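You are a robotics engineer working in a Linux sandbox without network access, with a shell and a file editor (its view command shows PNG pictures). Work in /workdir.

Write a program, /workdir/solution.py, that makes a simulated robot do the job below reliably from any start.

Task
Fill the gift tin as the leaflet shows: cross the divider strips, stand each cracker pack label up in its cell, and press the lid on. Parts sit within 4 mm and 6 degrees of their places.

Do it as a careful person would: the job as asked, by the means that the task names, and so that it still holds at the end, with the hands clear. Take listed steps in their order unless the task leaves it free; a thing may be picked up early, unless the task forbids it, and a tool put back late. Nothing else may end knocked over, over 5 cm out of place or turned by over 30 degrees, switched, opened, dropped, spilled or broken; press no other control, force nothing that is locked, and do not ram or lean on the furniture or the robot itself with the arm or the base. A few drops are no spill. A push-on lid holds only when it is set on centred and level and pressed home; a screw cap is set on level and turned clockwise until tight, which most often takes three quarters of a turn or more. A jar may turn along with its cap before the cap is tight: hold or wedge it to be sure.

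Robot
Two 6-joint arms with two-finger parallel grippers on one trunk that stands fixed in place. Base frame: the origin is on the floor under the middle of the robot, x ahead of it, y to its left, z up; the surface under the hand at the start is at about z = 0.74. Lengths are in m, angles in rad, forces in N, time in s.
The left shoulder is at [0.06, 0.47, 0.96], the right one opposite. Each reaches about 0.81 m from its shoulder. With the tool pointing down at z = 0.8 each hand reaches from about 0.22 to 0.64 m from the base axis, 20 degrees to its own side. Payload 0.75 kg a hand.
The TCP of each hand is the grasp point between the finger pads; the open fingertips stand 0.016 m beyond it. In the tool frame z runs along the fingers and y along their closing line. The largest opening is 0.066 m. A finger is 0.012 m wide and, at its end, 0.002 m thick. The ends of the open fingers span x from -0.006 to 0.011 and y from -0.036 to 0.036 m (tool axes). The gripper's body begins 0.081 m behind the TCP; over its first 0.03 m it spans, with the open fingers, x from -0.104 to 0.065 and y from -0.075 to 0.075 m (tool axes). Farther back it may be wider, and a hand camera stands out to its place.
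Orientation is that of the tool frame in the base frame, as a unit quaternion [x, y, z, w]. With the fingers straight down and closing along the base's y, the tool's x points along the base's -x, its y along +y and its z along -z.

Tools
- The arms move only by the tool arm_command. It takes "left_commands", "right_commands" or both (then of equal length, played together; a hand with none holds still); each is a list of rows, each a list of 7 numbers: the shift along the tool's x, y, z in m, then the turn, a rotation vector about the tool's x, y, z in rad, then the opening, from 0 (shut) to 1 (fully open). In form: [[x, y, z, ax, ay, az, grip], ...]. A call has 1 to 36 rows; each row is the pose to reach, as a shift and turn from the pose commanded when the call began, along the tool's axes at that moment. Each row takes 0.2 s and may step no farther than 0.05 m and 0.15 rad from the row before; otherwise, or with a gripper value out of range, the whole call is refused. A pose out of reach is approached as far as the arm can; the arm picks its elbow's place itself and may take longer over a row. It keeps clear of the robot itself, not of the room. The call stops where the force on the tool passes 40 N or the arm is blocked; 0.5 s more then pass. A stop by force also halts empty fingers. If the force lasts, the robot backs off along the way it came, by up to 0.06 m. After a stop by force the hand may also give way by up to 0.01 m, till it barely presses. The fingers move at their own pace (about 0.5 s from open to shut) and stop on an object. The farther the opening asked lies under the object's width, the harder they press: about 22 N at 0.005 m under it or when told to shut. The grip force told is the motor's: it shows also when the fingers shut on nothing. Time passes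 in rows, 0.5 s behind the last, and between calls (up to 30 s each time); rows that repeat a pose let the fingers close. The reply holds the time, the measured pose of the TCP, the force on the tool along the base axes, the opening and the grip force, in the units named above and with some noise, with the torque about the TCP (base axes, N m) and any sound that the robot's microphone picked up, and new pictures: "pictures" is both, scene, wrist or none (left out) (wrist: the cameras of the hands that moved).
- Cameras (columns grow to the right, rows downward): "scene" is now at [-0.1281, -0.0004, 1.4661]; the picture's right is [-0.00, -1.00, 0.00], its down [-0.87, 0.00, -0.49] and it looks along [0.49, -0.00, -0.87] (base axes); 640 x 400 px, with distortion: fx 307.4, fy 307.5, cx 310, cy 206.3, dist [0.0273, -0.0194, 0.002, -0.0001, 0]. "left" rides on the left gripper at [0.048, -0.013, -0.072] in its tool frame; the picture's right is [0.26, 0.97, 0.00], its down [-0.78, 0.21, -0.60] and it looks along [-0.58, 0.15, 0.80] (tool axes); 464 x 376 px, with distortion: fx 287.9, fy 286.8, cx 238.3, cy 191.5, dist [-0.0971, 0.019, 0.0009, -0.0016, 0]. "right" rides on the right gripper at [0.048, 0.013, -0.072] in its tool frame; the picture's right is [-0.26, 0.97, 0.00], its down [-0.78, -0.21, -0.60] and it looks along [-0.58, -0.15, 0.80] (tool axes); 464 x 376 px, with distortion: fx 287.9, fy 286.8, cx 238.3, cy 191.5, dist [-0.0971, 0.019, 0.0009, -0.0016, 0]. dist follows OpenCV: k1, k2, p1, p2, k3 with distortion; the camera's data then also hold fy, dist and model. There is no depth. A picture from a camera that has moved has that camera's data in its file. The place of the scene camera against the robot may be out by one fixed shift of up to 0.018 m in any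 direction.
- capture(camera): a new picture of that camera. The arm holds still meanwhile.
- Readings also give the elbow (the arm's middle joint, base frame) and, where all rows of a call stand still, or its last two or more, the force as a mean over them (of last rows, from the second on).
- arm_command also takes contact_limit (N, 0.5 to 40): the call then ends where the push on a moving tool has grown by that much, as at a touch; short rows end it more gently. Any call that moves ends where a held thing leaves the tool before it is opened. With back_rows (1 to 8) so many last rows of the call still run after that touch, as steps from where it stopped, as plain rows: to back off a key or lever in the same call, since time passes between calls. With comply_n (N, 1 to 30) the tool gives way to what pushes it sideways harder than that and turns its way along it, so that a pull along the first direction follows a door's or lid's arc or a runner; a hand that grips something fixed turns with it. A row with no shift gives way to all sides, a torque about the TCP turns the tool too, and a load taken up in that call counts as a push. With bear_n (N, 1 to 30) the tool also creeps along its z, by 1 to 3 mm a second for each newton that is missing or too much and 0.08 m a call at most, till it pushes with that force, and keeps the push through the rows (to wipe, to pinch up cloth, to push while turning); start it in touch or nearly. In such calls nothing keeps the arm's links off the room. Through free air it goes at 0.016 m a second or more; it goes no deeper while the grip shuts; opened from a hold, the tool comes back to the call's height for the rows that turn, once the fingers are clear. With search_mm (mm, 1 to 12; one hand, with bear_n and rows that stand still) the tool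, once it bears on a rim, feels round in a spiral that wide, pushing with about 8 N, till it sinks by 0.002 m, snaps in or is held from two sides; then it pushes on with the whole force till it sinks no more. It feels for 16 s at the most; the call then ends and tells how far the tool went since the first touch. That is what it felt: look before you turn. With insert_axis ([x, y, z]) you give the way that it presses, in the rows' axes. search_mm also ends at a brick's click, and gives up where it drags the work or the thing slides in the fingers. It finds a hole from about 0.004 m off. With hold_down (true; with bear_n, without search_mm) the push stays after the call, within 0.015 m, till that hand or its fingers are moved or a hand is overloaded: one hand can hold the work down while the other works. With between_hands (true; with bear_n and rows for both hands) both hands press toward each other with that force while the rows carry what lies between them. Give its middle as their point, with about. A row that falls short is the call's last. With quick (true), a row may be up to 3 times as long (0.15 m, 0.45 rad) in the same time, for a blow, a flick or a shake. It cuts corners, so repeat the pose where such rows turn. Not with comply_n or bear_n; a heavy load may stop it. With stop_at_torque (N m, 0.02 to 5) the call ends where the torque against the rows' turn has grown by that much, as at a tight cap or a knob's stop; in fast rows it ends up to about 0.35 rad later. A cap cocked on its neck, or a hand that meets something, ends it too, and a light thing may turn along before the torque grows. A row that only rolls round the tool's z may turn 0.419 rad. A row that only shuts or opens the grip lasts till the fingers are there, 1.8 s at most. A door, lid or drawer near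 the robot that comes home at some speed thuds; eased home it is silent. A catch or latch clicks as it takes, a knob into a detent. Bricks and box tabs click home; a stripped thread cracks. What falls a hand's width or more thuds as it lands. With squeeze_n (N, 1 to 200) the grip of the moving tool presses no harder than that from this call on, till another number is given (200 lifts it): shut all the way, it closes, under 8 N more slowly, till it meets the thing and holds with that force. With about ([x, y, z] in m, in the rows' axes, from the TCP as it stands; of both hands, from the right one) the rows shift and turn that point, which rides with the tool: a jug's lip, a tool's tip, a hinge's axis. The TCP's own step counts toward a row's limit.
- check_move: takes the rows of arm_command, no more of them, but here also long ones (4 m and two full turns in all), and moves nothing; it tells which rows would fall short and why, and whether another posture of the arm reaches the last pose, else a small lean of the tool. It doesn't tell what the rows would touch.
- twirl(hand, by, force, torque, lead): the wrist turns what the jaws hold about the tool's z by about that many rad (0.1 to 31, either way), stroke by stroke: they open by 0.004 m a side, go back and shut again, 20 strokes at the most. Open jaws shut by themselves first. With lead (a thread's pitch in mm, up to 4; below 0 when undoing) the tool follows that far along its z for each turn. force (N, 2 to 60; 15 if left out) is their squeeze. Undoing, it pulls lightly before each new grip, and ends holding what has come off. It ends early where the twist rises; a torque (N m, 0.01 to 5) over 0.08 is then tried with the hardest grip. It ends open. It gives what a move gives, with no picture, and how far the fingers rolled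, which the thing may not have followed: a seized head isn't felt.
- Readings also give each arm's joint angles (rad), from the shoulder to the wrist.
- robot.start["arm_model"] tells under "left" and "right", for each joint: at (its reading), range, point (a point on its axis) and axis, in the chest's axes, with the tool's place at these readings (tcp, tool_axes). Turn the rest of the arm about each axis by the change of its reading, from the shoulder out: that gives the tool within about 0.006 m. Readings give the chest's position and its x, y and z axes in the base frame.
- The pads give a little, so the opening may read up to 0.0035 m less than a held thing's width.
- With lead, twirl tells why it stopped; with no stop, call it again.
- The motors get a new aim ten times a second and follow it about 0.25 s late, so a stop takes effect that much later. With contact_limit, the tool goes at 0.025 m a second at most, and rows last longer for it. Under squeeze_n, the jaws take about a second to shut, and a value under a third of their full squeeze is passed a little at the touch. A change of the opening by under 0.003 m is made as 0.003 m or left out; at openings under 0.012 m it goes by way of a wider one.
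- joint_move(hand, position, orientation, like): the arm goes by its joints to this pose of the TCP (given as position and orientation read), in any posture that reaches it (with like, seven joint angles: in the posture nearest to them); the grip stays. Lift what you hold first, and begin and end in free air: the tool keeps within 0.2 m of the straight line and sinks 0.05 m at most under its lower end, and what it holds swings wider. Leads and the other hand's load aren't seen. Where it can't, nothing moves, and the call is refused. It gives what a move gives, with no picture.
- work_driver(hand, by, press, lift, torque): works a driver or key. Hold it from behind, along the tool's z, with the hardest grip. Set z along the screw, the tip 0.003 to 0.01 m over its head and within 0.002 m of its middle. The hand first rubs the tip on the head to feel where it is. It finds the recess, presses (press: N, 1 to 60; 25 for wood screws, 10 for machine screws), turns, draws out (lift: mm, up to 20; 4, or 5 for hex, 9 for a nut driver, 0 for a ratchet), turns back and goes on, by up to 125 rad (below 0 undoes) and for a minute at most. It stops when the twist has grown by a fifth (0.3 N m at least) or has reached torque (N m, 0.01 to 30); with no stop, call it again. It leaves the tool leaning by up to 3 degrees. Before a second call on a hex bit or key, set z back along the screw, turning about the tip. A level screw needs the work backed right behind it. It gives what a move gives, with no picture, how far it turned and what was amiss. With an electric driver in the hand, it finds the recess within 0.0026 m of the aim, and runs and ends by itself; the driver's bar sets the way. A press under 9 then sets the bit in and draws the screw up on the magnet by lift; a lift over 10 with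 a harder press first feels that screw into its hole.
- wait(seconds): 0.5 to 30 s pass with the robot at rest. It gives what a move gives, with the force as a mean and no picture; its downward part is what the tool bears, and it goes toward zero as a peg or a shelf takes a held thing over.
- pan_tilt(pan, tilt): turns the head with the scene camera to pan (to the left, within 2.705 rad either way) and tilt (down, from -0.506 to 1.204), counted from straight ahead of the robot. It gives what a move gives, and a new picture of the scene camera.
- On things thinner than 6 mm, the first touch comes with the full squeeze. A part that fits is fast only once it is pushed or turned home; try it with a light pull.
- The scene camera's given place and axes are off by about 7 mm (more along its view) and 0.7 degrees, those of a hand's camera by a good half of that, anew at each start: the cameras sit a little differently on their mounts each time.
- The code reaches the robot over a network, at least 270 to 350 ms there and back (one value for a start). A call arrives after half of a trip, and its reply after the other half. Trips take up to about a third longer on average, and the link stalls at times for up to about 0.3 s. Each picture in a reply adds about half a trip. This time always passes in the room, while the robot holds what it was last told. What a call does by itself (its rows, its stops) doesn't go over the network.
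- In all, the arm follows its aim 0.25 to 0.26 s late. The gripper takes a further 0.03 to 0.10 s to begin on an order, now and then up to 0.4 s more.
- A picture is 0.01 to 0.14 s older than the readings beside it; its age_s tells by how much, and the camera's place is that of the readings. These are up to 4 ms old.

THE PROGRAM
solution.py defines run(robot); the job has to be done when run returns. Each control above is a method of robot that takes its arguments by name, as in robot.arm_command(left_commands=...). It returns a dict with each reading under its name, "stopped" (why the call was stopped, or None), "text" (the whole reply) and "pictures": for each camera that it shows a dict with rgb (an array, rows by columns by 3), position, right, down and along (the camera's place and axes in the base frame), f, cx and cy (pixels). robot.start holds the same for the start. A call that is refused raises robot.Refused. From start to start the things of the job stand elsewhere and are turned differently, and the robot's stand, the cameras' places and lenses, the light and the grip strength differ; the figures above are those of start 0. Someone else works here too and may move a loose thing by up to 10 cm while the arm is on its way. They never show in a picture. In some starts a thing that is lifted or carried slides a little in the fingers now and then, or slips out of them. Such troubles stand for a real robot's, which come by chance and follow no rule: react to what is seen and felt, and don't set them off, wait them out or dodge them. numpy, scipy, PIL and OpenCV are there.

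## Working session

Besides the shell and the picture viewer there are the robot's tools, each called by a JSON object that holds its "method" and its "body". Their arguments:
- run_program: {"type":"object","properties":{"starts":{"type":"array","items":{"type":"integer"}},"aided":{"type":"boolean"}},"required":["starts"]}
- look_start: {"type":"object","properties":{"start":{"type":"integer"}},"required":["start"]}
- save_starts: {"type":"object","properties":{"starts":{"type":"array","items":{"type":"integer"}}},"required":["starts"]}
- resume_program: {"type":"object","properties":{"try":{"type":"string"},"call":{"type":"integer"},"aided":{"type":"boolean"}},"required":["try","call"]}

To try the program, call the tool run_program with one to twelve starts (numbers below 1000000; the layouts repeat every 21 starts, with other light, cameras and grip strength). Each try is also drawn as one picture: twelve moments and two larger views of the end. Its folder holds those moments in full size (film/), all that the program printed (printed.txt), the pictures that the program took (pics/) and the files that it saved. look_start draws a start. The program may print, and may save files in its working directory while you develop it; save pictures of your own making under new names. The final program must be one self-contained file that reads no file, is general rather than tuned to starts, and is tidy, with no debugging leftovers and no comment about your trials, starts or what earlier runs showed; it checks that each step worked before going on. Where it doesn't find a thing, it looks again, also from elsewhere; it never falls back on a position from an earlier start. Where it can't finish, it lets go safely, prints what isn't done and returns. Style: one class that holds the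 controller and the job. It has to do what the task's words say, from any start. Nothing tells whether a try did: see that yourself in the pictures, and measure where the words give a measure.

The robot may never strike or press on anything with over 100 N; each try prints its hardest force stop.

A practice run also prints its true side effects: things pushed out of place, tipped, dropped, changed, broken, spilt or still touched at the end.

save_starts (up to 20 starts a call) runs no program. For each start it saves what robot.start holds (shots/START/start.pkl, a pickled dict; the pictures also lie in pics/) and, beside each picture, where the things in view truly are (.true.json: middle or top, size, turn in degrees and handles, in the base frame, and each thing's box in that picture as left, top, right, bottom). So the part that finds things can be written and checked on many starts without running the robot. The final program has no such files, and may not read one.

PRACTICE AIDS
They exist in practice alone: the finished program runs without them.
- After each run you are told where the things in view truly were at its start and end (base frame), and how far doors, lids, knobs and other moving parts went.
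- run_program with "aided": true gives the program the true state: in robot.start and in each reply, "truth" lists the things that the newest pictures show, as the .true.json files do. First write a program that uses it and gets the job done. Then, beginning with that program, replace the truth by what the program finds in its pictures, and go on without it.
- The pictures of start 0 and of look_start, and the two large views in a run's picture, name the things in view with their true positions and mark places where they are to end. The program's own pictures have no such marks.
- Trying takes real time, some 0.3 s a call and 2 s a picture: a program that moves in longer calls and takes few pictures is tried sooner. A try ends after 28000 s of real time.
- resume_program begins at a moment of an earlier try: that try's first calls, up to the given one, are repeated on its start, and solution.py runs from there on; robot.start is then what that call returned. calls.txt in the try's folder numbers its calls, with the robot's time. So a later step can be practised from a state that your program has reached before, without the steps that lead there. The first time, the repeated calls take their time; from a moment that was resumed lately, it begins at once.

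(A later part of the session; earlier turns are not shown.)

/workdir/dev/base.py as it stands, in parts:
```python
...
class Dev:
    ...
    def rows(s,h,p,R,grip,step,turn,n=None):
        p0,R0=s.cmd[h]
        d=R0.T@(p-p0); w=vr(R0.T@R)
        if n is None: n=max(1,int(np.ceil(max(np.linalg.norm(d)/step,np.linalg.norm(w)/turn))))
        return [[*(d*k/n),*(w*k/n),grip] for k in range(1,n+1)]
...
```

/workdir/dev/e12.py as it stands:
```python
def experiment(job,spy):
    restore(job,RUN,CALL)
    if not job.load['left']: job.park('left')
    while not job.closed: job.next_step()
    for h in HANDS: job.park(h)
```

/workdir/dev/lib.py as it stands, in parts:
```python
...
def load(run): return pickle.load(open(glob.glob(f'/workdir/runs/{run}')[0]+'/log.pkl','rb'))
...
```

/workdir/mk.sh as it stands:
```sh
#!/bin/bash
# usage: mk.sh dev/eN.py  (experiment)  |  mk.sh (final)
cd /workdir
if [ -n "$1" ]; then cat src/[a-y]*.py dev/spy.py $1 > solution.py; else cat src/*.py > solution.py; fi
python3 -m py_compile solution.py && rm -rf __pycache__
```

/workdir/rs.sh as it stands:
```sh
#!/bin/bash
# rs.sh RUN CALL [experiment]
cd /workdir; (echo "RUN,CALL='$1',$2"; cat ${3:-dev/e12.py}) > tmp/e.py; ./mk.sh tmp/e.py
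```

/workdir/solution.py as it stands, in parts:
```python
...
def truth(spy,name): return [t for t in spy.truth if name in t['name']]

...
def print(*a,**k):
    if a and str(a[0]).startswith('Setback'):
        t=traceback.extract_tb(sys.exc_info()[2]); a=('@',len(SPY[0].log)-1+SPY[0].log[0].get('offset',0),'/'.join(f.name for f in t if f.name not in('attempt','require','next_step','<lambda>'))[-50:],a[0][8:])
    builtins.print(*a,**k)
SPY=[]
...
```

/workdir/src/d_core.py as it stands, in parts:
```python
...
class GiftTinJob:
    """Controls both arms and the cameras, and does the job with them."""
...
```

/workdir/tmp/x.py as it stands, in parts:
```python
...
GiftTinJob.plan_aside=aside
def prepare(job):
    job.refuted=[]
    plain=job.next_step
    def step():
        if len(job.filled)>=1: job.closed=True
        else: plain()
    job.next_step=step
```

```bash
cd /workdir; sed -n 228,400p src/e_plan.py; sed -n 1,345p src/f_job.py
```

```text
                continue
            for hand, quarter in product(hands, QUARTERS):
                poses = [tin @ quarter @ grip for tin in way]
                path = self.route(hand, [hover(poses[0])] + poses + [hover(poses[-1])], margin=0.05)
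                if path is None or path[:, 4].min() < 0.2 or min(
                        self.headroom(poses, 0.024, 0.006), self.headroom(poses[:1], 0, 0.004, way[0])) < 0.005:
                    continue
                swept = self.in_the_way(poses, 0.024)
                swept += [pack for pack in self.packs if not any(pack is other for other in swept) and min(
                    norm(np.maximum(np.abs(carry(inv(tin), pack.top)[:2]) - TIN_OUTER, 0)) for tin in way[1:]) < PACK_RADIUS + 0.014]
                cost = abs(lean) + 3 * abs(offset) + strain(path) + len(swept) + self.whim()
                plans.append(Record(cost=cost, hand=hand, hold=quarter @ grip, blocking=swept))
        return min(plans, key=cost_of, default=None)

    def plan_way(self, stages):
        """Poses along which the tin comes to a spot that suits these stages of the job."""
        def remoteness(spot):
            return norm(np.subtract(spot, (0.3, 0.01, 0)) * [3, 3, 0.5])

        tin, best = self.place("tin"), Record(cost=1.8, way=None)
        least = min(0.012, self.tin_room(tin) - 0.002)
        spots = product(np.arange(0.28, 0.36, 0.015), np.arange(-0.05, 0.14, 0.015), np.arange(-2, 4) * 0.14)
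        for spot in sorted(spots, key=remoteness):
            goal = upright([*spot[:2], TABLE], spot[2])
            cost = remoteness(spot) + 15 * max(0, 0.025 - self.tin_room(goal))
            if cost > best.cost - 0.15 or self.tin_room(goal) < 0.013:
                continue
            shares = np.linspace(0, 1, 13)
            ways = ([shift(bulge * np.sin(np.pi * share) * Y) @ pose for pose, share in zip(between(tin, goal, shares), shares)]
                    for bulge in (0, 0.03, 0.06, -0.03))
            way = next((way for way in ways if min(map(self.tin_room, way)) >= least), None)
            cost += self.awkwardness(goal, stages, best.cost - cost) if way else np.inf
            if cost < best.cost:
                best = Record(cost=cost, way=way)
        return best.way

    def open_cells(self, flavour):
        return [cell for cell in CELLS[flavour] if cell not in self.filled]

    # Looking.

    def tin_model(self):
        return lambda eye: tin_edges(eye, self.seated, self.filled)

    def rack_model(self):
        return lambda eye: rack_edges(eye, self.racked)

    def free_hands(self):
        return [hand for hand in HANDS if not self.load[hand]]

    def holder(self, kind):
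        return next((hand for hand in HANDS if self.load[hand] and self.load[hand].kind == kind), None)

    def other_hand(self, hand):
        other = HANDS[hand == "left"]
        pivots = links(other, self.joints(other))[2]
        return np.vstack([carry(self.tool(other), self.body(other)), np.linspace(pivots[2], pivots[3], 12)])

    def go_look(self, hand, target, toward, distance, roll=None):
        self.swing(hand, self.viewpoint(hand, target, toward, distance, roll, self.other_hand(hand)))
        return self.picture(hand)

    def views_of(self, hand, target, distance):
        """Pictures of `target` by this hand's camera: from where it is, then from other sides."""
        yield self.picture(hand)
        back = unit((SHOULDER[hand] - target) * [1, 1, 0])
        for side in (0.7, -0.7):
            yield self.go_look(hand, target, Z + 0.5 * back + side * np.cross(Z, back), distance)

    def study_tin(self, hand, count):
        """So many pictures of the tin with the wrist turned either way, which calibrate the arm where it will work."""
        middle = carry(self.place("tin"), 0.03 * Z)
        back, views = unit((SHOULDER[hand] - middle) * [1, 1, 0]), []
        for slant, roll in ((0.2, 1.2), (0.8, -1.2), (0.5, 0), (0, -0.6)):
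            view = self.go_look(hand, middle, Z + slant * back, 0.23, roll)
            views += [view] if self.see(view, "tin", self.tin_model()) else []
            if len(views) == count:
                return views
        raise RuntimeError("the tin isn't where it was")

    def overviews(self):
        """Pictures of the bench: the last one from the head, then new ones from each free hand in turn."""
        yield self.scene
        for x, hand in product((0.4, 0.58), self.free_hands()):
            view = self.go_look(hand, np.array([x, -0.2 * SIDE[hand], TABLE]), [-0.4, 0, 1], 0.36)
            self.park(hand)
            yield view

    def close_views(self, target, distance, sides=((-0.3, 0),)):
        """Pictures of `target` from these sides, each by the nearest free hand that gets there."""
        for x, y in sides:
            for hand in sorted(self.free_hands(), key=lambda hand: norm(target - SHOULDER[hand])):
                q = self.viewpoint(hand, target, [x, y, 1], distance, None, self.other_hand(hand))
                if q is not None:
                    self.swing(hand, q)
                    view = self.picture(hand)
                    self.park(hand)
                    yield view
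                    break

    def spot(self, thing, model):
        """Finds the thing wherever it stands on the table; what only looks like it from afar is looked at closely."""
        last_yaw = yaw_of(self.place(thing))
        for overview in self.overviews():
            roughs = outlines(overview, self.camera(overview), thing, model, last_yaw)
            if any(self.see(overview, thing, model, 0.55, rough) for rough in roughs):
                return
            for rough in roughs[:2]:
                self.loosen(thing, 0.012, 0.1, rough)
                if any(self.see(view, thing, model) for view in self.close_views(rough[:3, 3], 0.28)):
                    return
        raise RuntimeError(f"the {thing} can't be seen")

    def wanting(self):
        """The flavours of which fewer packs are known than cells are open."""
        held = [load for load in self.load.values() if load and load.kind == "pack"]
        known = [pack.flavour for pack in self.packs + held]
        return [flavour for flavour in CELLS if known.count(flavour) < len(self.open_cells(flavour))]

    def spot_packs(self):
        """Finds the packs that stand on the table, looking on until all that are still wanted are found."""
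        self.packs = []
        for view in self.overviews():
            for pack in find_packs(view, self.camera(view), BENCH_MIDDLE, BENCH_HALF, TABLE + PACK_HEIGHT):
                outside = np.abs(carry(inv(self.place("tin")), pack.top)[:2]).max() > TIN_OUTER
                new = all(norm(pack.top - other.top) > 0.04 for other in self.packs)
                refuted = any(norm(pack.top - top) < 0.02 for top in self.refuted)
                if outside and new and not refuted and pack.flavour in self.wanting():
                    self.packs.append(pack)
            if not self.wanting():
                return

    def find_stray(self, flavour):
        """Looks for a pack of this flavour that has fallen over or into the tin; None if there is none."""
        tops, tried = self.pack_tops(self.place("tin")), []
        for overview in self.overviews():
            sight = (overview, self.camera(overview))
            roughs = [fit_pack([sight], flavour, near, tops) for near in wrapper_spots(*sight, flavour)]
            for rough in sorted(roughs, key=lambda rough: -rough.score)[:2]:
                if rough.score > 0.3 and all(norm(rough.middle - other) > 0.03 for other in tried):
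                    tried.append(rough.middle)
                    views = self.close_views(rough.middle, 0.19, ((0.8, 0), (0, 0.8), (-0.8, 0), (0, -0.8)))
                    sights = [(view, self.camera(view)) for view in views]
                    if sights and (stray := fit_pack(sights, flavour, rough.middle, tops)).score > 0.42:
                        return stray
        return None

    def look_over(self):
        """Finds all things anew, and with that calibrates the cameras against the arms."""
        self.scene = self.picture("scene")
        self.spot("lid", lid_edges)
        lid = self.place("lid")
        off_tin = norm((lid - self.place("tin"))[:2, 3])
        self.covered = len(self.filled) == 9 and off_tin < norm((lid - self.block)[:2, 3])
        if self.covered:
            moved_along = upright([*lid[:2, 3], TABLE], yaw_of(lid)) if off_tin > 0.03 else None
            return self.loosen("tin", 0.004 + 0.2 * off_tin, 0.05, moved_along)
        self.block = lid
        self.spot("tin", self.tin_model())
        if self.racked:
            self.spot("rack", self.rack_model())
        for hand in self.free_hands():
            views = self.study_tin(hand, 2)
            self.park(hand)
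            for flavour in CELLS if self.seated == 4 else ():
                self.filled.update({cell: flavour for cell in self.open_cells(flavour)
                                    if any(self.shows_pack(view, cell) for view in views)})
        if not self.slots_up:
            self.study_rack("right")
        self.spot_packs()

    def sight_pack(self, view, flavour, top):
        """Where the top of the pack that stands near `top` is, or None."""
        found = [pack.top for pack in find_packs(view, self.camera(view), top, 0.025, top[2]) if pack.flavour == flavour]
        if any(self.see(view, "pack", pack_edges(flavour), 0.55, upright(rough, 0)) for rough in found[:1] + [top]):
            return np.r_[self.place("pack")[:2, 3], top[2]]
        return None

    def shows_strip(self, view, seat):
        """Whether the top edge of a strip runs within a few millimetres of this seat's."""
        tin = inv(self.camera(view)) @ self.place("tin")
        reach = int(np.ceil(0.002 * view.focal[0] / norm(tin[:3, 3])))
        found = profiles(view, tin, lambda eye: seat_edges(eye, seat, self.filled), reach)
        return found is not None and np.mean(found.answer.max(1) > 10) > 0.75

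    def shows_pack(self, view, cell):
        """Whether the pack that belongs in this cell stands in it, label up."""
        flavour, top = next(name for name in CELLS if cell in CELLS[name]), self.cell_top(cell, self.place("tin"))
        guess = inv(self.camera(view)) @ upright(top, 0)
        fit = fit_model(view, guess, pack_edges(flavour), scatter([0.002, 0.002, 0.002], [0.03, 0.03, 0.001]))
        if fit is None or fit.hits.sum() < 35 or fit.share < 0.6 or flavour_at(view, fit.pose) != flavour:
            return False
        miss = untwist(inv(guess) @ fit.pose)
        return norm(miss[:2]) < 0.006 and miss[2] < 0.005 and norm(miss[3:5]) < 0.1

    # The steps of the job.

    def grips(self, hand, kind):
        least, most = GRIP_WIDTHS[kind]
        return least < self.reading[hand + "_opening"] < most

    def grasp(self, hand, kind, force=200):
        self.squeeze(hand, 0, force)
        require(self.grips(hand, kind), f"the {hand} hand missed the {kind}")

    def take_pack(self, pack, grip):
        hand = grip.hand

        def gripping(top):
            poses = [upright(top, grip.heading) @ pack_hold(grip.lean, short) for short in np.arange(7) * 0.002]
            return next((pose for pose in poses if self.solve(hand, pose, margin=0.005) is not None), poses[0])

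        self.park(HANDS[hand == "left"])
        self.opening[hand] = WIDEST
        self.swing(hand, self.solve(hand, hover(gripping(pack.top))))
        sightings = (self.sight_pack(view, pack.flavour, pack.top) for view in self.views_of(hand, pack.top, 0.17))
        top = next((top for top in sightings if top is not None), None)
        self.refuted = [pack.top] * (top is None)
        require(top is not None, f"a {pack.flavour} pack isn't where it was")
        pack.top, pose = top, gripping(top)
        self.swing(hand, self.solve(hand, hover(pose)))
        self.glide(hand, raised(pose, 0.022), tolerance=0.002)
        last = self.sight_pack(self.picture(hand), pack.flavour, top)
        require(last is not None and norm(last - top) < 0.005, f"a {pack.flavour} pack isn't where it was")
        top, pose = last, gripping(last)
        self.glide(hand, pose, 0.006, 0.0013)
        self.grasp(hand, "pack", PACK_SQUEEZE)
        held = inv(self.tool(hand)) @ upright(top, grip.heading)
        held[1, 3] = 0
        self.load[hand] = Record(kind="pack", pose=held, home=upright(top, grip.heading), flavour=pack.flavour)
        self.packs = [other for other in self.packs if other is not pack]
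        self.glide(hand, raised(pose, PACK_LIFT))

    def check_pack(self, hand):
        """Looks how the pack lies in the hand; gives the picture."""
        view, model = self.picture(hand), pack_edges(self.load[hand].flavour)
        spreads = (scatter([0.004 * slide, 0.0007, 0.004 * slide], [0.01, 0.08 * slide, 0.001]) for slide in (1, 2.5))
        require(any(self.see_load(view, hand, model, spread) for spread in spreads), "the pack in the hand can't be seen")
        return view

    def let_go(self, hand, opening):
        """Opens the fingers a little and draws them up clear before they open all the way."""
        self.squeeze(hand, opening)
        self.load[hand] = None
        start = self.tool(hand)
        self.glide(hand, raised(start, 0.035), 0.007)
        self.opening[hand] = WIDEST
        self.glide(hand, hover(start))

    def set_aside(self, pack, way):
        """Stands the pack where it is off the tin's way and easy to take later, first clearing what hinders that."""
        def plan_for(pack):
            tops = self.pack_tops(way[0], but=pack)
            return self.plan_aside(self.pack_grips(pack.top, self.free_hands(), way[0], tops), pack.flavour, way, tops)

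        plan = plan_for(pack)
        if plan is None:
            grip = next(self.pack_grips(pack.top, self.free_hands(), way[0], []), None)
            require(grip, f"a {pack.flavour} pack is out of reach")
            hindering = self.in_the_way([upright(pack.top, grip.heading) @ grip.hold], WIDEST, but=pack)
            pack, plan = next(((other, plan) for other in hindering if (plan := plan_for(other))), (pack, None))
            require(plan, f"a {pack.flavour} pack can't be taken")
        self.take_pack(pack, plan.grip)
        self.stand_pack(plan.grip.hand, plan.spot)

    def right_stray(self, stray):
        """Stands a fallen pack up on a free spot, or else lays it there so that it can be stood up next."""
        tin = self.place("tin")
        tops = self.pack_tops(tin)
        plan = self.plan_aside(islice(self.stray_grips(stray, tin, tops), 20), stray.flavour, [tin], tops)
        require(plan, f"a fallen {stray.flavour} pack can't be taken")
        hand, pose = plan.grip.hand, plan.grip.pose
        self.opening[hand] = plan.grip.opening
        self.swing(hand, self.solve(hand, hover(pose)))
        self.glide(hand, pose @ shift(-0.04 * Z), tolerance=0.0015)
        self.glide(hand, pose, 0.005, 0.0013, free=False)
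        self.grasp(hand, "pack", PACK_SQUEEZE)
        self.load[hand] = Record(kind="pack", pose=inv(plan.grip.hold), home=upright(plan.spot, 0), flavour=stray.flavour)
        self.glide(hand, raised(pose, PACK_LIFT))
        self.stand_pack(hand, plan.spot)
        self.park(hand)

    def stand_pack(self, hand, spot):
        load, tin = self.load[hand], self.place("tin")
        drop = self.plan_drop(hand, load.pose, spot, tin, self.pack_tops(tin))
        require(drop, "the pack can't be stood on the table")
        self.set_down(hand, upright(spot, drop.heading))
        self.packs.append(Record(flavour=load.flavour, top=spot))

    def set_down(self, hand, place):
        """Stands the hand's pack or strip at this place."""
        pose = place @ inv(self.load[hand].pose)
        self.swing(hand, self.solve(hand, raised(pose, PACK_LIFT)))
        self.glide(hand, raised(pose, 0.015), tolerance=0.002)
        self.glide(hand, pose, 0.004, free=False)
        self.let_go(hand, min(WIDEST, self.reading[hand + "_opening"] + 0.01))

    def bring_tin(self, stages):
        """Sees to it that the tin stands where the first of these stages, and if it can the later ones, can be done."""
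        tin = self.place("tin")
        berthed = self.berth is not None and norm((tin - self.berth)[:2, 3]) < 0.025
        if self.awkwardness(tin, stages[:1] if berthed else stages, 1.5 if berthed else 0.5) < np.inf:
            return
        way = next(filter(None, (self.plan_way(stages[:count]) for count in range(len(stages), 0, -1))), None)
        if way is None:
            return
        for _ in range(12):
            drag = self.plan_drag(way, self.free_hands())
            require(drag, "the tin is out of reach")
            if not drag.blocking:
                return self.drag_tin(drag, way)
            self.set_aside(min(drag.blocking, key=lambda pack: pack.top[0]), way)
        raise RuntimeError("the tin's way can't be cleared")

    def drag_tin(self, drag, way):
        hand = drag.hand
        self.park(HANDS[hand == "left"])
        self.study_tin(hand, 1)
        pose = self.place("tin") @ drag.hold
        require(norm((pose - way[0] @ drag.hold)[:3, 3]) < 0.01, "the tin isn't where it was")
        self.opening[hand] = 0.016 if self.filled else 0.024
        self.swing(hand, self.solve(hand, hover(pose)))
        self.glide(hand, raised(pose, 0.025), tolerance=0.002)
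        self.glide(hand, pose, 0.006, 0.0015)
        self.grasp(hand, "wall")
        fine = [step for start, end in zip(way, way[1:]) for step in between(start, end, (0.5, 1))]
        path = self.route(hand, [raised(tin @ drag.hold, 0.002) for tin in fine], self.joints(hand))
        require(path is not None and self.follow(hand, path, free=False), "the tin couldn't be drawn near")
        self.glide(hand, way[-1] @ drag.hold, 0.003, free=False)
        tin = self.tool(hand) @ inv(drag.hold)
        self.loosen("tin", 0.005, 0.05, upright([*tin[:2, 3], TABLE], yaw_of(tin)))
        self.berth = way[-1]
        self.let_go(hand, 0.016)
        for hand in sorted(HANDS, key=lambda other: other != drag.hand):
            if not self.load[hand]:
                self.study_tin(hand, 2)
                self.park(hand)

    def read_slots(self, view):
        """Tells the strips with their slots up by the gaps in their top edges."""
        white, gaps = whiteness(view), {}
        for strip in self.racked:
            to_camera, depths = inv(self.camera(view)) @ self.strip_pose(strip), []
            for middle in (-CELL / 2, CELL / 2):
                line = carry(to_camera, np.outer(middle + np.arange(-0.012, 0.0121, 0.0005), X) - 0.0007 * Z)
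                if in_sight(view, line).all():
                    shade = sample(white.rgb, project(view, line))[:, 0]
                    depths.append(1 - shade[14:-14].min() / np.median(shade))
            gaps[strip] = np.mean(depths) if depths else np.nan
        order = sorted(gaps, key=gaps.get, reverse=True)
        if np.isnan(list(gaps.values())).any() or gaps[order[1]] < 2 * gaps[order[2]]:
            return False
        self.slots_up = {strip: strip in order[:2] for strip in order}
        return True

    def study_rack(self, hand):
        middle = carry(self.place("rack"), RACK_TOP * Z)
        self.swing(hand, self.viewpoint(hand, middle, Z, 0.2, None, self.other_hand(hand)))
        require(any(self.see(view, "rack", self.rack_model()) and self.read_slots(view)
                    for view in self.views_of(hand, middle, 0.2)), "the strips can't be told apart")
        self.park(hand)

    def take_strip(self):
        hand, choices = "right", (self.plan_strips(self.place("tin"), count) for count in (4, 1))
        choice = next((choice for choice in choices if choice.strips), None)
        require(choice, "the next strip is out of reach")
        strip, plan = choice.strips[0], choice.plans[0]
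        self.opening[hand] = WIDEST
        self.swing(hand, self.solve(hand, hover(self.strip_pose(strip) @ plan.hold)))
        views = self.views_of(hand, self.strip_pose(strip)[:3, 3], 0.2)
        require(any(self.see(view, "rack", self.rack_model()) for view in views), "the rack isn't where it was")
        pose = self.strip_pose(strip) @ plan.hold
        self.swing(hand, self.solve(hand, hover(pose)))
        self.opening[hand] = 0.024
        self.glide(hand, raised(pose, 0.032), tolerance=0.0015)
        self.glide(hand, pose, 0.005, 0.001)
        self.grasp(hand, "strip")
        held = inv(self.tool(hand)) @ self.strip_pose(strip)
        held[1, 3] = 0
        self.load[hand] = Record(kind="strip", pose=held, home=self.strip_pose(strip))
        self.racked.remove(strip)
        self.loosen("rack", 0.002, 0.01)
        self.glide(hand, raised(pose, 0.02), 0.005)
```

```bash
cd /workdir; python3 - <<'E'
s=open('tmp/x.py').read()
s=s[:s.index('def prepare')]
open('dev/e20.py','w').write(s)
s+='''def prepare(job):
    job.refuted=[]
    plain=GiftTinJob.next_step
    def step(self):
        if len(self.filled)>=1: self.closed=True
        else: plain(self)
    GiftTinJob.next_step=step
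'''
open('tmp/x.py','w').write(s)
E
./rs.sh 041_start104 273 tmp/x.py
```

```text
(no output)
```

{"method": "resume_program", "body": {"try": "041_start104", "call": 273, "aided": true}}

```text
start 104: the program ran to its end; ended at 1209 s after 96 calls; force stops 0; side effects: none; picture: runs/043_start104/film.png
truly, at the start (base frame, m): gift tin middle [0.496, -0.065, 0.772], turned 88.0 degrees; divider strip middle [0.48, -0.249, 0.765], turned -18.0 degrees; divider strip middle [0.469, -0.282, 0.765], turned -18.0 degrees; divider strip middle [0.459, -0.314, 0.765], turned -18.0 degrees; divider strip middle [0.449, -0.347, 0.765], turned -18.0 degrees; seaweed cracker pack middle [0.653, 0.014, 0.767], turned 80.0 degrees; soy cracker pack middle [0.339, -0.023, 0.767], turned -77.0 degrees; soy cracker pack middle [0.299, 0.106, 0.767], turned 37.0 degrees; soy cracker pack middle [0.333, -0.211, 0.767], turned 86.0 degrees; seaweed cracker pack middle [0.47, 0.088, 0.767], turned 158.0 degrees; shrimp cracker pack middle [0.425, 0.194, 0.767], turned 175.0 degrees; seaweed cracker pack middle [0.736, 0.253, 0.767], turned 162.0 degrees; seaweed cracker pack middle [0.562, 0.085, 0.767], turned -136.0 degrees; soy cracker pack middle [0.475, 0.327, 0.767], turned 105.0 degrees; tin lid middle [0.569, -0.49, 0.794], turned -89.0 degrees; strip rack middle [0.464, -0.298, 0.749], turned -108.0 degrees
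truly, at the end (base frame, m): gift tin middle [0.301, 0.01, 0.772], turned 89.0 degrees; divider strip middle [0.272, 0.011, 0.761], turned 89.0 degrees; divider strip middle [0.33, 0.01, 0.761], turned 89.0 degrees; divider strip middle [0.301, -0.018, 0.761], turned -1.0 degrees; divider strip middle [0.302, 0.04, 0.761], turned -1.0 degrees; seaweed cracker pack middle [0.653, 0.014, 0.767], turned 80.0 degrees; soy cracker pack middle [0.284, 0.388, 0.767], turned 77.0 degrees; soy cracker pack middle [0.313, 0.297, 0.767], turned -172.0 degrees; soy cracker pack middle [0.333, -0.211, 0.767], turned 86.0 degrees; seaweed cracker pack middle [0.553, 0.238, 0.767], turned -89.0 degrees; shrimp cracker pack middle [0.3, 0.01, 0.771], turned -146.0 degrees; seaweed cracker pack middle [0.736, 0.253, 0.767], turned 162.0 degrees; seaweed cracker pack middle [0.562, 0.085, 0.767], turned -136.0 degrees; soy cracker pack middle [0.475, 0.327, 0.767], turned 105.0 degrees; tin lid middle [0.569, -0.49, 0.794], turned -89.0 degrees; thumb nut middle [0.48, 0.562, 0.817], turned -90.0 degrees
fit 314 shrimp 0.70 [380. 134. 765.] tilt 91 (array([ 2.2, -1.4,  0.5]), 90)
grip left 0.066 along [-0.  -0.7 -0.7] ends [ 0.7 -0.  -0.7] [ -9.4   0.  -13.7]
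The tin is filled and closed.
packs 1 worst [ 1. -1.  0.]
calls 97 pics 22
```

View /workdir/runs/043_start104/film.png

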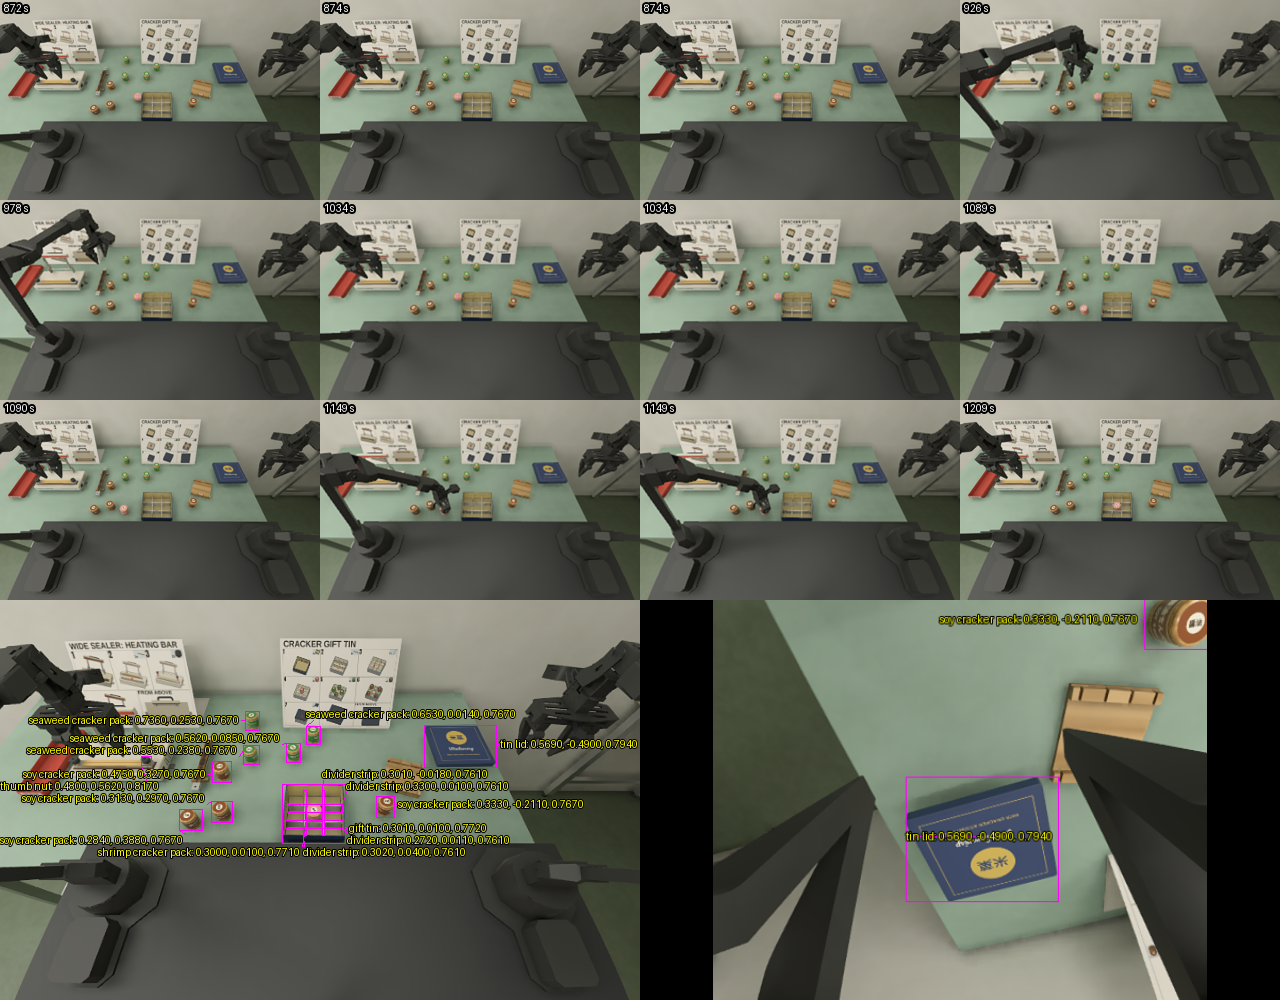

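```bash
cd /workdir; cat > dev/e21.py <<'E'

RNG=np.random.default_rng(SEED); ARM=[None]; DROPPED=set()
_lower,_call,_stock=GiftTinJob.lower_pack,GiftTinJob.call,GiftTinJob.take_stock
def lower(self,hand):
    n=len(self.filled)
    if n not in DROPPED:
        DROPPED.add(n); ARM[0]=(hand,RNG.uniform(0.35,0.8)); print('-- drop',n,self.load[hand].flavour,'at',len(SPY[0].log)+SPY[0].log[0].get('offset',0))
    _lower(self,hand)
def call(self,control,**k):
    if ARM[0] and control=='arm_command':
        hand,f=ARM[0]; ARM[0]=None; rows=k[hand+'_commands']; i=max(0,int(f*(len(rows)-3))-2)
        for r in rows[i:i+5]: r[6]=0.85
    _call(self,control,**k)
    if control=='capture' and k['camera']=='scene':
        T=truth(SPY[0],'gift')
        for t in truth(SPY[0],'pack'):
            if t['tilt']>8 or t['centre'][2]>.775: print('  true',t['name'][:6],t['centre'].round(3).tolist() if hasattr(t['centre'],'round') else t['centre'],t['tilt'],'tin',T and np.round((np.array(t['centre'])-T[0]['centre'])[:2]*1000))
GiftTinJob.lower_pack,GiftTinJob.call=lower,call
def prepare(job):
    job.refuted=[]
    plain=GiftTinJob.next_step
    def step(self):
        if len(self.filled)>=9: self.closed=True
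        else: plain(self)
    GiftTinJob.next_step=step
E
cat > dev/firstpack.py <<'E'
import sys,pickle,glob
sys.path.insert(0,'/workdir')
import solution
for r in sorted(glob.glob(f'/workdir/runs/{sys.argv[1]}')):
    L=pickle.load(open(r+'/log.pkl','rb'))
    i=next((i for i,e in enumerate(L) if 'set_pack' in e['tag']),None)
    print(r.split('/')[-1],i and i-1+L[0].get('offset',0),len(L))
E
python3 dev/firstpack.py '041*'
```

```text
041_start100 220 505
041_start101 233 499
041_start102 176 426
041_start103 203 482
041_start104 261 424
041_start105 221 466
041_start106 205 467
041_start107 218 565
041_start108 214 494
041_start109 248 522
```

```bash
cd /workdir; (cat dev/e20.py; echo "SEED=1"; cat dev/e21.py) > tmp/x.py; ./rs.sh 041_start102 176 tmp/x.py
```

```text
(no output)
```

{"method": "resume_program", "body": {"try": "041_start102", "call": 176, "aided": true}}

```text
start 102: the program ran to its end; ended at 2644 s after 602 calls; force stops 0; side effects: none; picture: runs/044_start102/film.png
truly, at the start (base frame, m): gift tin middle [0.51, 0.03, 0.772], turned -90.0 degrees; divider strip middle [0.534, -0.098, 0.765], turned -6.0 degrees; divider strip middle [0.53, -0.131, 0.765], turned -6.0 degrees; divider strip middle [0.527, -0.165, 0.765], turned -6.0 degrees; divider strip middle [0.523, -0.199, 0.765], turned -6.0 degrees; seaweed cracker pack middle [0.302, 0.214, 0.767], turned 163.0 degrees; soy cracker pack middle [0.435, 0.186, 0.767], turned 94.0 degrees; soy cracker pack middle [0.64, 0.401, 0.767], turned 67.0 degrees; soy cracker pack middle [0.526, 0.27, 0.767], turned 141.0 degrees; seaweed cracker pack middle [0.352, 0.334, 0.767], turned 68.0 degrees; shrimp cracker pack middle [0.51, 0.391, 0.767],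 turned 123.0 degrees; seaweed cracker pack middle [0.616, 0.17, 0.767], turned 131.0 degrees; seaweed cracker pack middle [0.431, 0.331, 0.767], turned 82.0 degrees; soy cracker pack middle [0.675, 0.048, 0.767], turned -87.0 degrees; tin lid middle [0.569, -0.35, 0.794], turned -109.0 degrees; strip rack middle [0.529, -0.148, 0.749], turned -96.0 degrees
truly, at the end (base frame, m): gift tin middle [0.296, 0.015, 0.772], turned -91.0 degrees; divider strip middle [0.267, 0.016, 0.761], turned 89.0 degrees; divider strip middle [0.325, 0.015, 0.761], turned 89.0 degrees; divider strip middle [0.296, -0.014, 0.761], turned -1.0 degrees; divider strip middle [0.297, 0.045, 0.761], turned -1.0 degrees; seaweed cracker pack middle [0.239, 0.015, 0.771], turned 59.0 degrees; soy cracker pack middle [0.356, 0.072, 0.771], turned 166.0 degrees; soy cracker pack middle [0.237, -0.042, 0.771], turned 29.0 degrees; soy cracker pack middle [0.239, 0.074, 0.771], turned -81.0 degrees; seaweed cracker pack middle [0.297, 0.073, 0.771], turned -146.0 degrees; shrimp cracker pack middle [0.296, 0.015, 0.771], turned -6.0 degrees; seaweed cracker pack middle [0.295, -0.042, 0.771], turned 46.0 degrees; seaweed cracker pack middle [0.354, 0.014, 0.771], turned 112.0 degrees; soy cracker pack middle [0.354, -0.044, 0.771], turned 3.0 degrees; tin lid middle [0.569, -0.35, 0.794], turned -109.0 degrees; thumb nut middle [0.48, 0.662, 0.817], turned -90.0 degrees
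-- drop 0 shrimp at 198
@ 199 step/set_pack/lower/lower_pack/check_pack  the pack in the hand can't be seen.
-- drop 1 seaweed at 247
@ 248 step/set_pack/lower/lower_pack/check_pack  the pack in the hand can't be seen.
-- drop 2 seaweed at 292
@ 293 step/set_pack/lower/lower_pack/check_pack  the pack in the hand can't be seen.
-- drop 3 seaweed at 340
@ 342 step/set_pack/lower/lower_pack/check_pack  the pack in the hand can't be seen.
  true seawee [0.288, 0.141, 0.765] 90 tin [ -8. 126.]
fit 387 seaweed 0.69 [293. 137. 765.] tilt 90 (array([-4.6,  4.5,  0.5]), 90)
grip left 0.066 along [-0.  -0.7 -0.7] ends [ 0.7 -0.  -0.7] [ -9.4   0.  -13.7]
-- drop 4 seaweed at 444
@ 445 step/set_pack/lower/lower_pack/check_pack  the pack in the hand can't be seen.
-- drop 5 soy at 493
@ 494 step/set_pack/lower/lower_pack/check_pack  the pack in the hand can't be seen.
-- drop 6 soy at 540
@ 541 step/set_pack/lower/lower_pack/check_pack  the pack in the hand can't be seen.
-- drop 7 soy at 587
@ 588 step/set_pack/lower/lower_pack/check_pack  the pack in the hand can't be seen.
-- drop 8 soy at 649
@ 651 step/set_pack/lower/lower_pack/check_pack  the pack in the hand can't be seen.
  true soy cr [0.386, 0.14, 0.765] 90 tin [ 90. 125.]
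fit 694 soy 0.38 [246.  68. 820.] tilt 173 (array([ -6.7,   6.2, -49. ]), 0)
fit 709 soy 0.37 [238. -45. 821.] tilt 168 (array([ -0.8,   3.2, -49.9]), 0)
fit 727 soy 0.65 [391. 135. 765.] tilt 92 (array([-5.1,  5.5,  0.5]), 90)
grip left 0.066 along [-0.  -0.7 -0.7] ends [ 0.7 -0.  -0.7] [ -9.4   0.  -13.7]
The tin is filled and closed.
packs 9 worst [ 1.9 -1.   0. ]
calls 603 pics 152
```

```bash
cd /workdir; sed -i 's/RNG.uniform(0.35,0.8)/RNG.uniform(*SHARE)/' dev/e21.py; (cat dev/e20.py; echo "SEED=2;SHARE=(0.8,1.0)"; cat dev/e21.py) > tmp/x.py; ./rs.sh 041_start103 203 tmp/x.py
```

```text
(no output)
```

{"method": "resume_program", "body": {"try": "041_start103", "call": 203, "aided": true}}

```text
start 103: the program ran to its end; ended at 3713 s after 870 calls; force stops 0; side effects: none; picture: runs/045_start103/film.png
truly, at the start (base frame, m): gift tin middle [0.51, -0.02, 0.772], turned -90.0 degrees; divider strip middle [0.513, -0.157, 0.765], turned 18.0 degrees; divider strip middle [0.523, -0.19, 0.765], turned 18.0 degrees; divider strip middle [0.534, -0.222, 0.765], turned 18.0 degrees; divider strip middle [0.544, -0.255, 0.765], turned 18.0 degrees; seaweed cracker pack middle [0.465, 0.354, 0.767], turned 105.0 degrees; soy cracker pack middle [0.288, 0.164, 0.767], turned -21.0 degrees; soy cracker pack middle [0.515, 0.235, 0.767], turned -84.0 degrees; soy cracker pack middle [0.548, 0.161, 0.767], turned -3.0 degrees; seaweed cracker pack middle [0.364, 0.311, 0.767], turned -116.0 degrees; shrimp cracker pack middle [0.426, 0.12, 0.767], turned 101.0 degrees; seaweed cracker pack middle [0.664, -0.046, 0.767], turned -4.0 degrees; seaweed cracker pack middle [0.685, 0.254, 0.767], turned -5.0 degrees; soy cracker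 pack middle [0.639, 0.377, 0.767], turned -3.0 degrees; tin lid middle [0.48, -0.451, 0.794], turned -121.0 degrees
truly, at the end (base frame, m): gift tin middle [0.288, 0.013, 0.772], turned -91.0 degrees; divider strip middle [0.259, 0.014, 0.761], turned 89.0 degrees; divider strip middle [0.318, 0.013, 0.761], turned 89.0 degrees; divider strip middle [0.288, -0.015, 0.761], turned -1.0 degrees; divider strip middle [0.289, 0.043, 0.761], turned -1.0 degrees; seaweed cracker pack middle [0.347, 0.014, 0.771], turned 91.0 degrees; soy cracker pack middle [0.283, 0.162, 0.767], turned -22.0 degrees; soy cracker pack middle [0.515, 0.235, 0.767], turned -84.0 degrees; soy cracker pack middle [0.548, 0.161, 0.767], turned -3.0 degrees; seaweed cracker pack middle [0.288, -0.045, 0.771], turned -102.0 degrees; shrimp cracker pack middle [0.289, 0.012, 0.771], turned 120.0 degrees; seaweed cracker pack middle [0.34, 0.026, 0.825], turned -39.0 degrees; seaweed cracker pack middle [0.289, 0.07, 0.771], turned -32.0 degrees; soy cracker pack middle [0.639, 0.377, 0.767], turned -3.0 degrees; tin lid middle [0.48, -0.451, 0.794], turned -121.0 degrees; thumb nut middle [0.48, 0.612, 0.817], turned -90.0 degrees
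] tilt 89 (array([-5.4,  4.4, -0.6]), 90)
grip right 0.066 along [ 0.1  0.1 -1. ] ends [ 0.1  0.  -1. ] [ -6.1   0.  -18.3]
  true shrimp [0.275, -0.145, 0.764] 90 tin [ -13. -159.]
@ 535 step/set_pack/take_pack  a shrimp pack isn't where it was.
  true shrimp [0.275, -0.145, 0.764] 90 tin [ -13. -159.]
fit 576 shrimp 0.70 [ 280. -149.  765.] tilt 89 (array([-4.8,  3.9, -0.7]), 90)
grip right 0.066 along [-0.6  0.  -0.8] ends [ 0.8  0.  -0.6] [ -7.5   0.  -11.6]
-- drop 1 seaweed at 630
@ 631 step/set_pack/lower/lower_pack/check_pack  the pack in the hand can't be seen.
  true seawee [0.423, 0.058, 0.765] 90 tin [135.  44.]
fit 676 seaweed 0.30 [368. 312. 814.] tilt 12 (array([ -4.2,  -0.8, -46.6]), 0)
fit 690 seaweed 0.35 [470. 349. 819.] tilt 172 (array([ -5.3,   5.3, -52. ]), 0)
fit 706 seaweed 0.75 [429.  55. 765.] tilt 91 (array([-5.7,  3.5,  0.5]), 90)
grip left 0.066 along [-0.1  0.  -1. ] ends [-0.1  0.  -1. ] [ 10.1   0.  -18.6]
  true seawee [0.274, 0.303, 0.765] 90 tin [-14. 289.]
fit 759 seaweed 0.78 [279. 300. 765.] tilt 90 (array([-5.1,  2.9,  0.4]), 90)
grip left 0.055 along [-0.3 -0.7 -0.7] ends [ 0.7 -0.  -0.7] [-14.4   0.  -13.7]
-- drop 2 seaweed at 819
@ 820 step/set_pack/lower/lower_pack/check_pack  the pack in the hand can't be seen.
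  true seawee [0.335, -0.04, 0.804] 46 tin [ 47. -53.]
fit 864 seaweed 0.82 [340. -44. 804.] tilt 45 (array([-5.2,  3.8, -0.1]), 46)
grip right 0.066 along [ 0.1  0.4 -0.9] ends [ 0.4  0.  -0.9] [-1.8  0.  -8.9]
-- drop 3 seaweed at 922
@ 924 step/set_pack/lower/lower_pack/check_pack  the pack in the hand can't be seen.
-- drop 4 seaweed at 987
@ 990 step/set_pack/lower/lower_pack/check_pack  the pack in the hand can't be seen.
  true seawee [0.34, 0.026, 0.825] 0 tin [52. 13.]
@ 1007 step/set_pack/set_aside  a seaweed pack is out of reach.
  true seawee [0.34, 0.026, 0.825] 0 tin [52. 13.]
@ 1019 step/set_pack/set_aside  a seaweed pack is out of reach.
  true seawee [0.34, 0.026, 0.825] 0 tin [52. 13.]
@ 1032 step/set_pack/set_aside  a seaweed pack is out of reach.
  true seawee [0.34, 0.026, 0.825] 0 tin [52. 13.]
@ 1045 step/set_pack/set_aside  a seaweed pack is out of reach.
  true seawee [0.34, 0.026, 0.825] 0 tin [52. 13.]
@ 1058 step/set_pack/set_aside  a seaweed pack is out of reach.
  true seawee [0.34, 0.026, 0.825] 0 tin [52. 13.]
Not done: a seaweed pack, a soy pack, a soy pack, a soy pack, a soy pack, laying the lid on, pressing the lid home.
packs 5 worst [15.5 53.  46. ]
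calls 871 pics 233
```

```bash
cd /workdir; head -22 runs/045_start103/printed.txt | cut -c1-170
```

```text
-- drop 0 shrimp at 224
@ 226 step/set_pack/lower/lower_pack/check_pack  the pack in the hand can't be seen.
  true shrimp [0.288, 0.014, 0.786] 133 tin [0. 0.]
fit 269 shrimp 0.79 [292.  12. 785.] tilt 132 (array([-4.1,  2.1,  0.8]), 133)
grip right 0.066 along [ 0.   0.4 -0.9] ends [ 0.3  0.  -0.9] [ -8.2   0.  -18.3]
  true shrimp [0.545, -0.025, 0.765] 90 tin [257. -39.]
@ 306 step/set_pack/take_pack  a shrimp pack isn't where it was.
  true shrimp [0.545, -0.025, 0.765] 90 tin [257. -39.]
fit 350 shrimp 0.73 [551. -29. 765.] tilt 88 (array([-5.5,  4.2,  0.3]), 90)
grip right 0.066 along [ 0.3  0.3 -0.9] ends [ 0.3  0.  -0.9] [ -8.2   0.  -18.3]
  true shrimp [0.483, 0.034, 0.764] 90 tin [195.  20.]
@ 384 step/set_pack/take_pack  a shrimp pack isn't where it was.
  true shrimp [0.483, 0.034, 0.764] 90 tin [195.  20.]
fit 425 shrimp 0.74 [489.  30. 765.] tilt 90 (array([-5.8,  4.3, -0.5]), 90)
grip right 0.055 along [ 0.4  0.3 -0.9] ends [ 0.5  0.  -0.9] [-10.3   0.  -18.7]
  true shrimp [0.485, -0.055, 0.764] 90 tin [197. -69.]
@ 458 step/set_pack/take_pack  a shrimp pack isn't where it was.
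  true shrimp [0.485, -0.055, 0.764] 90 tin [197. -69.]
fit 499 shrimp 0.73 [490. -59. 765.] tilt 89 (array([-5.4,  4.4, -0.6]), 90)
grip right 0.066 along [ 0.1  0.1 -1. ] ends [ 0.1  0.  -1. ] [ -6.1   0.  -18.3]
  true shrimp [0.275, -0.145, 0.764] 90 tin [ -13. -159.]
@ 535 step/set_pack/take_pack  a shrimp pack isn't where it was.
```

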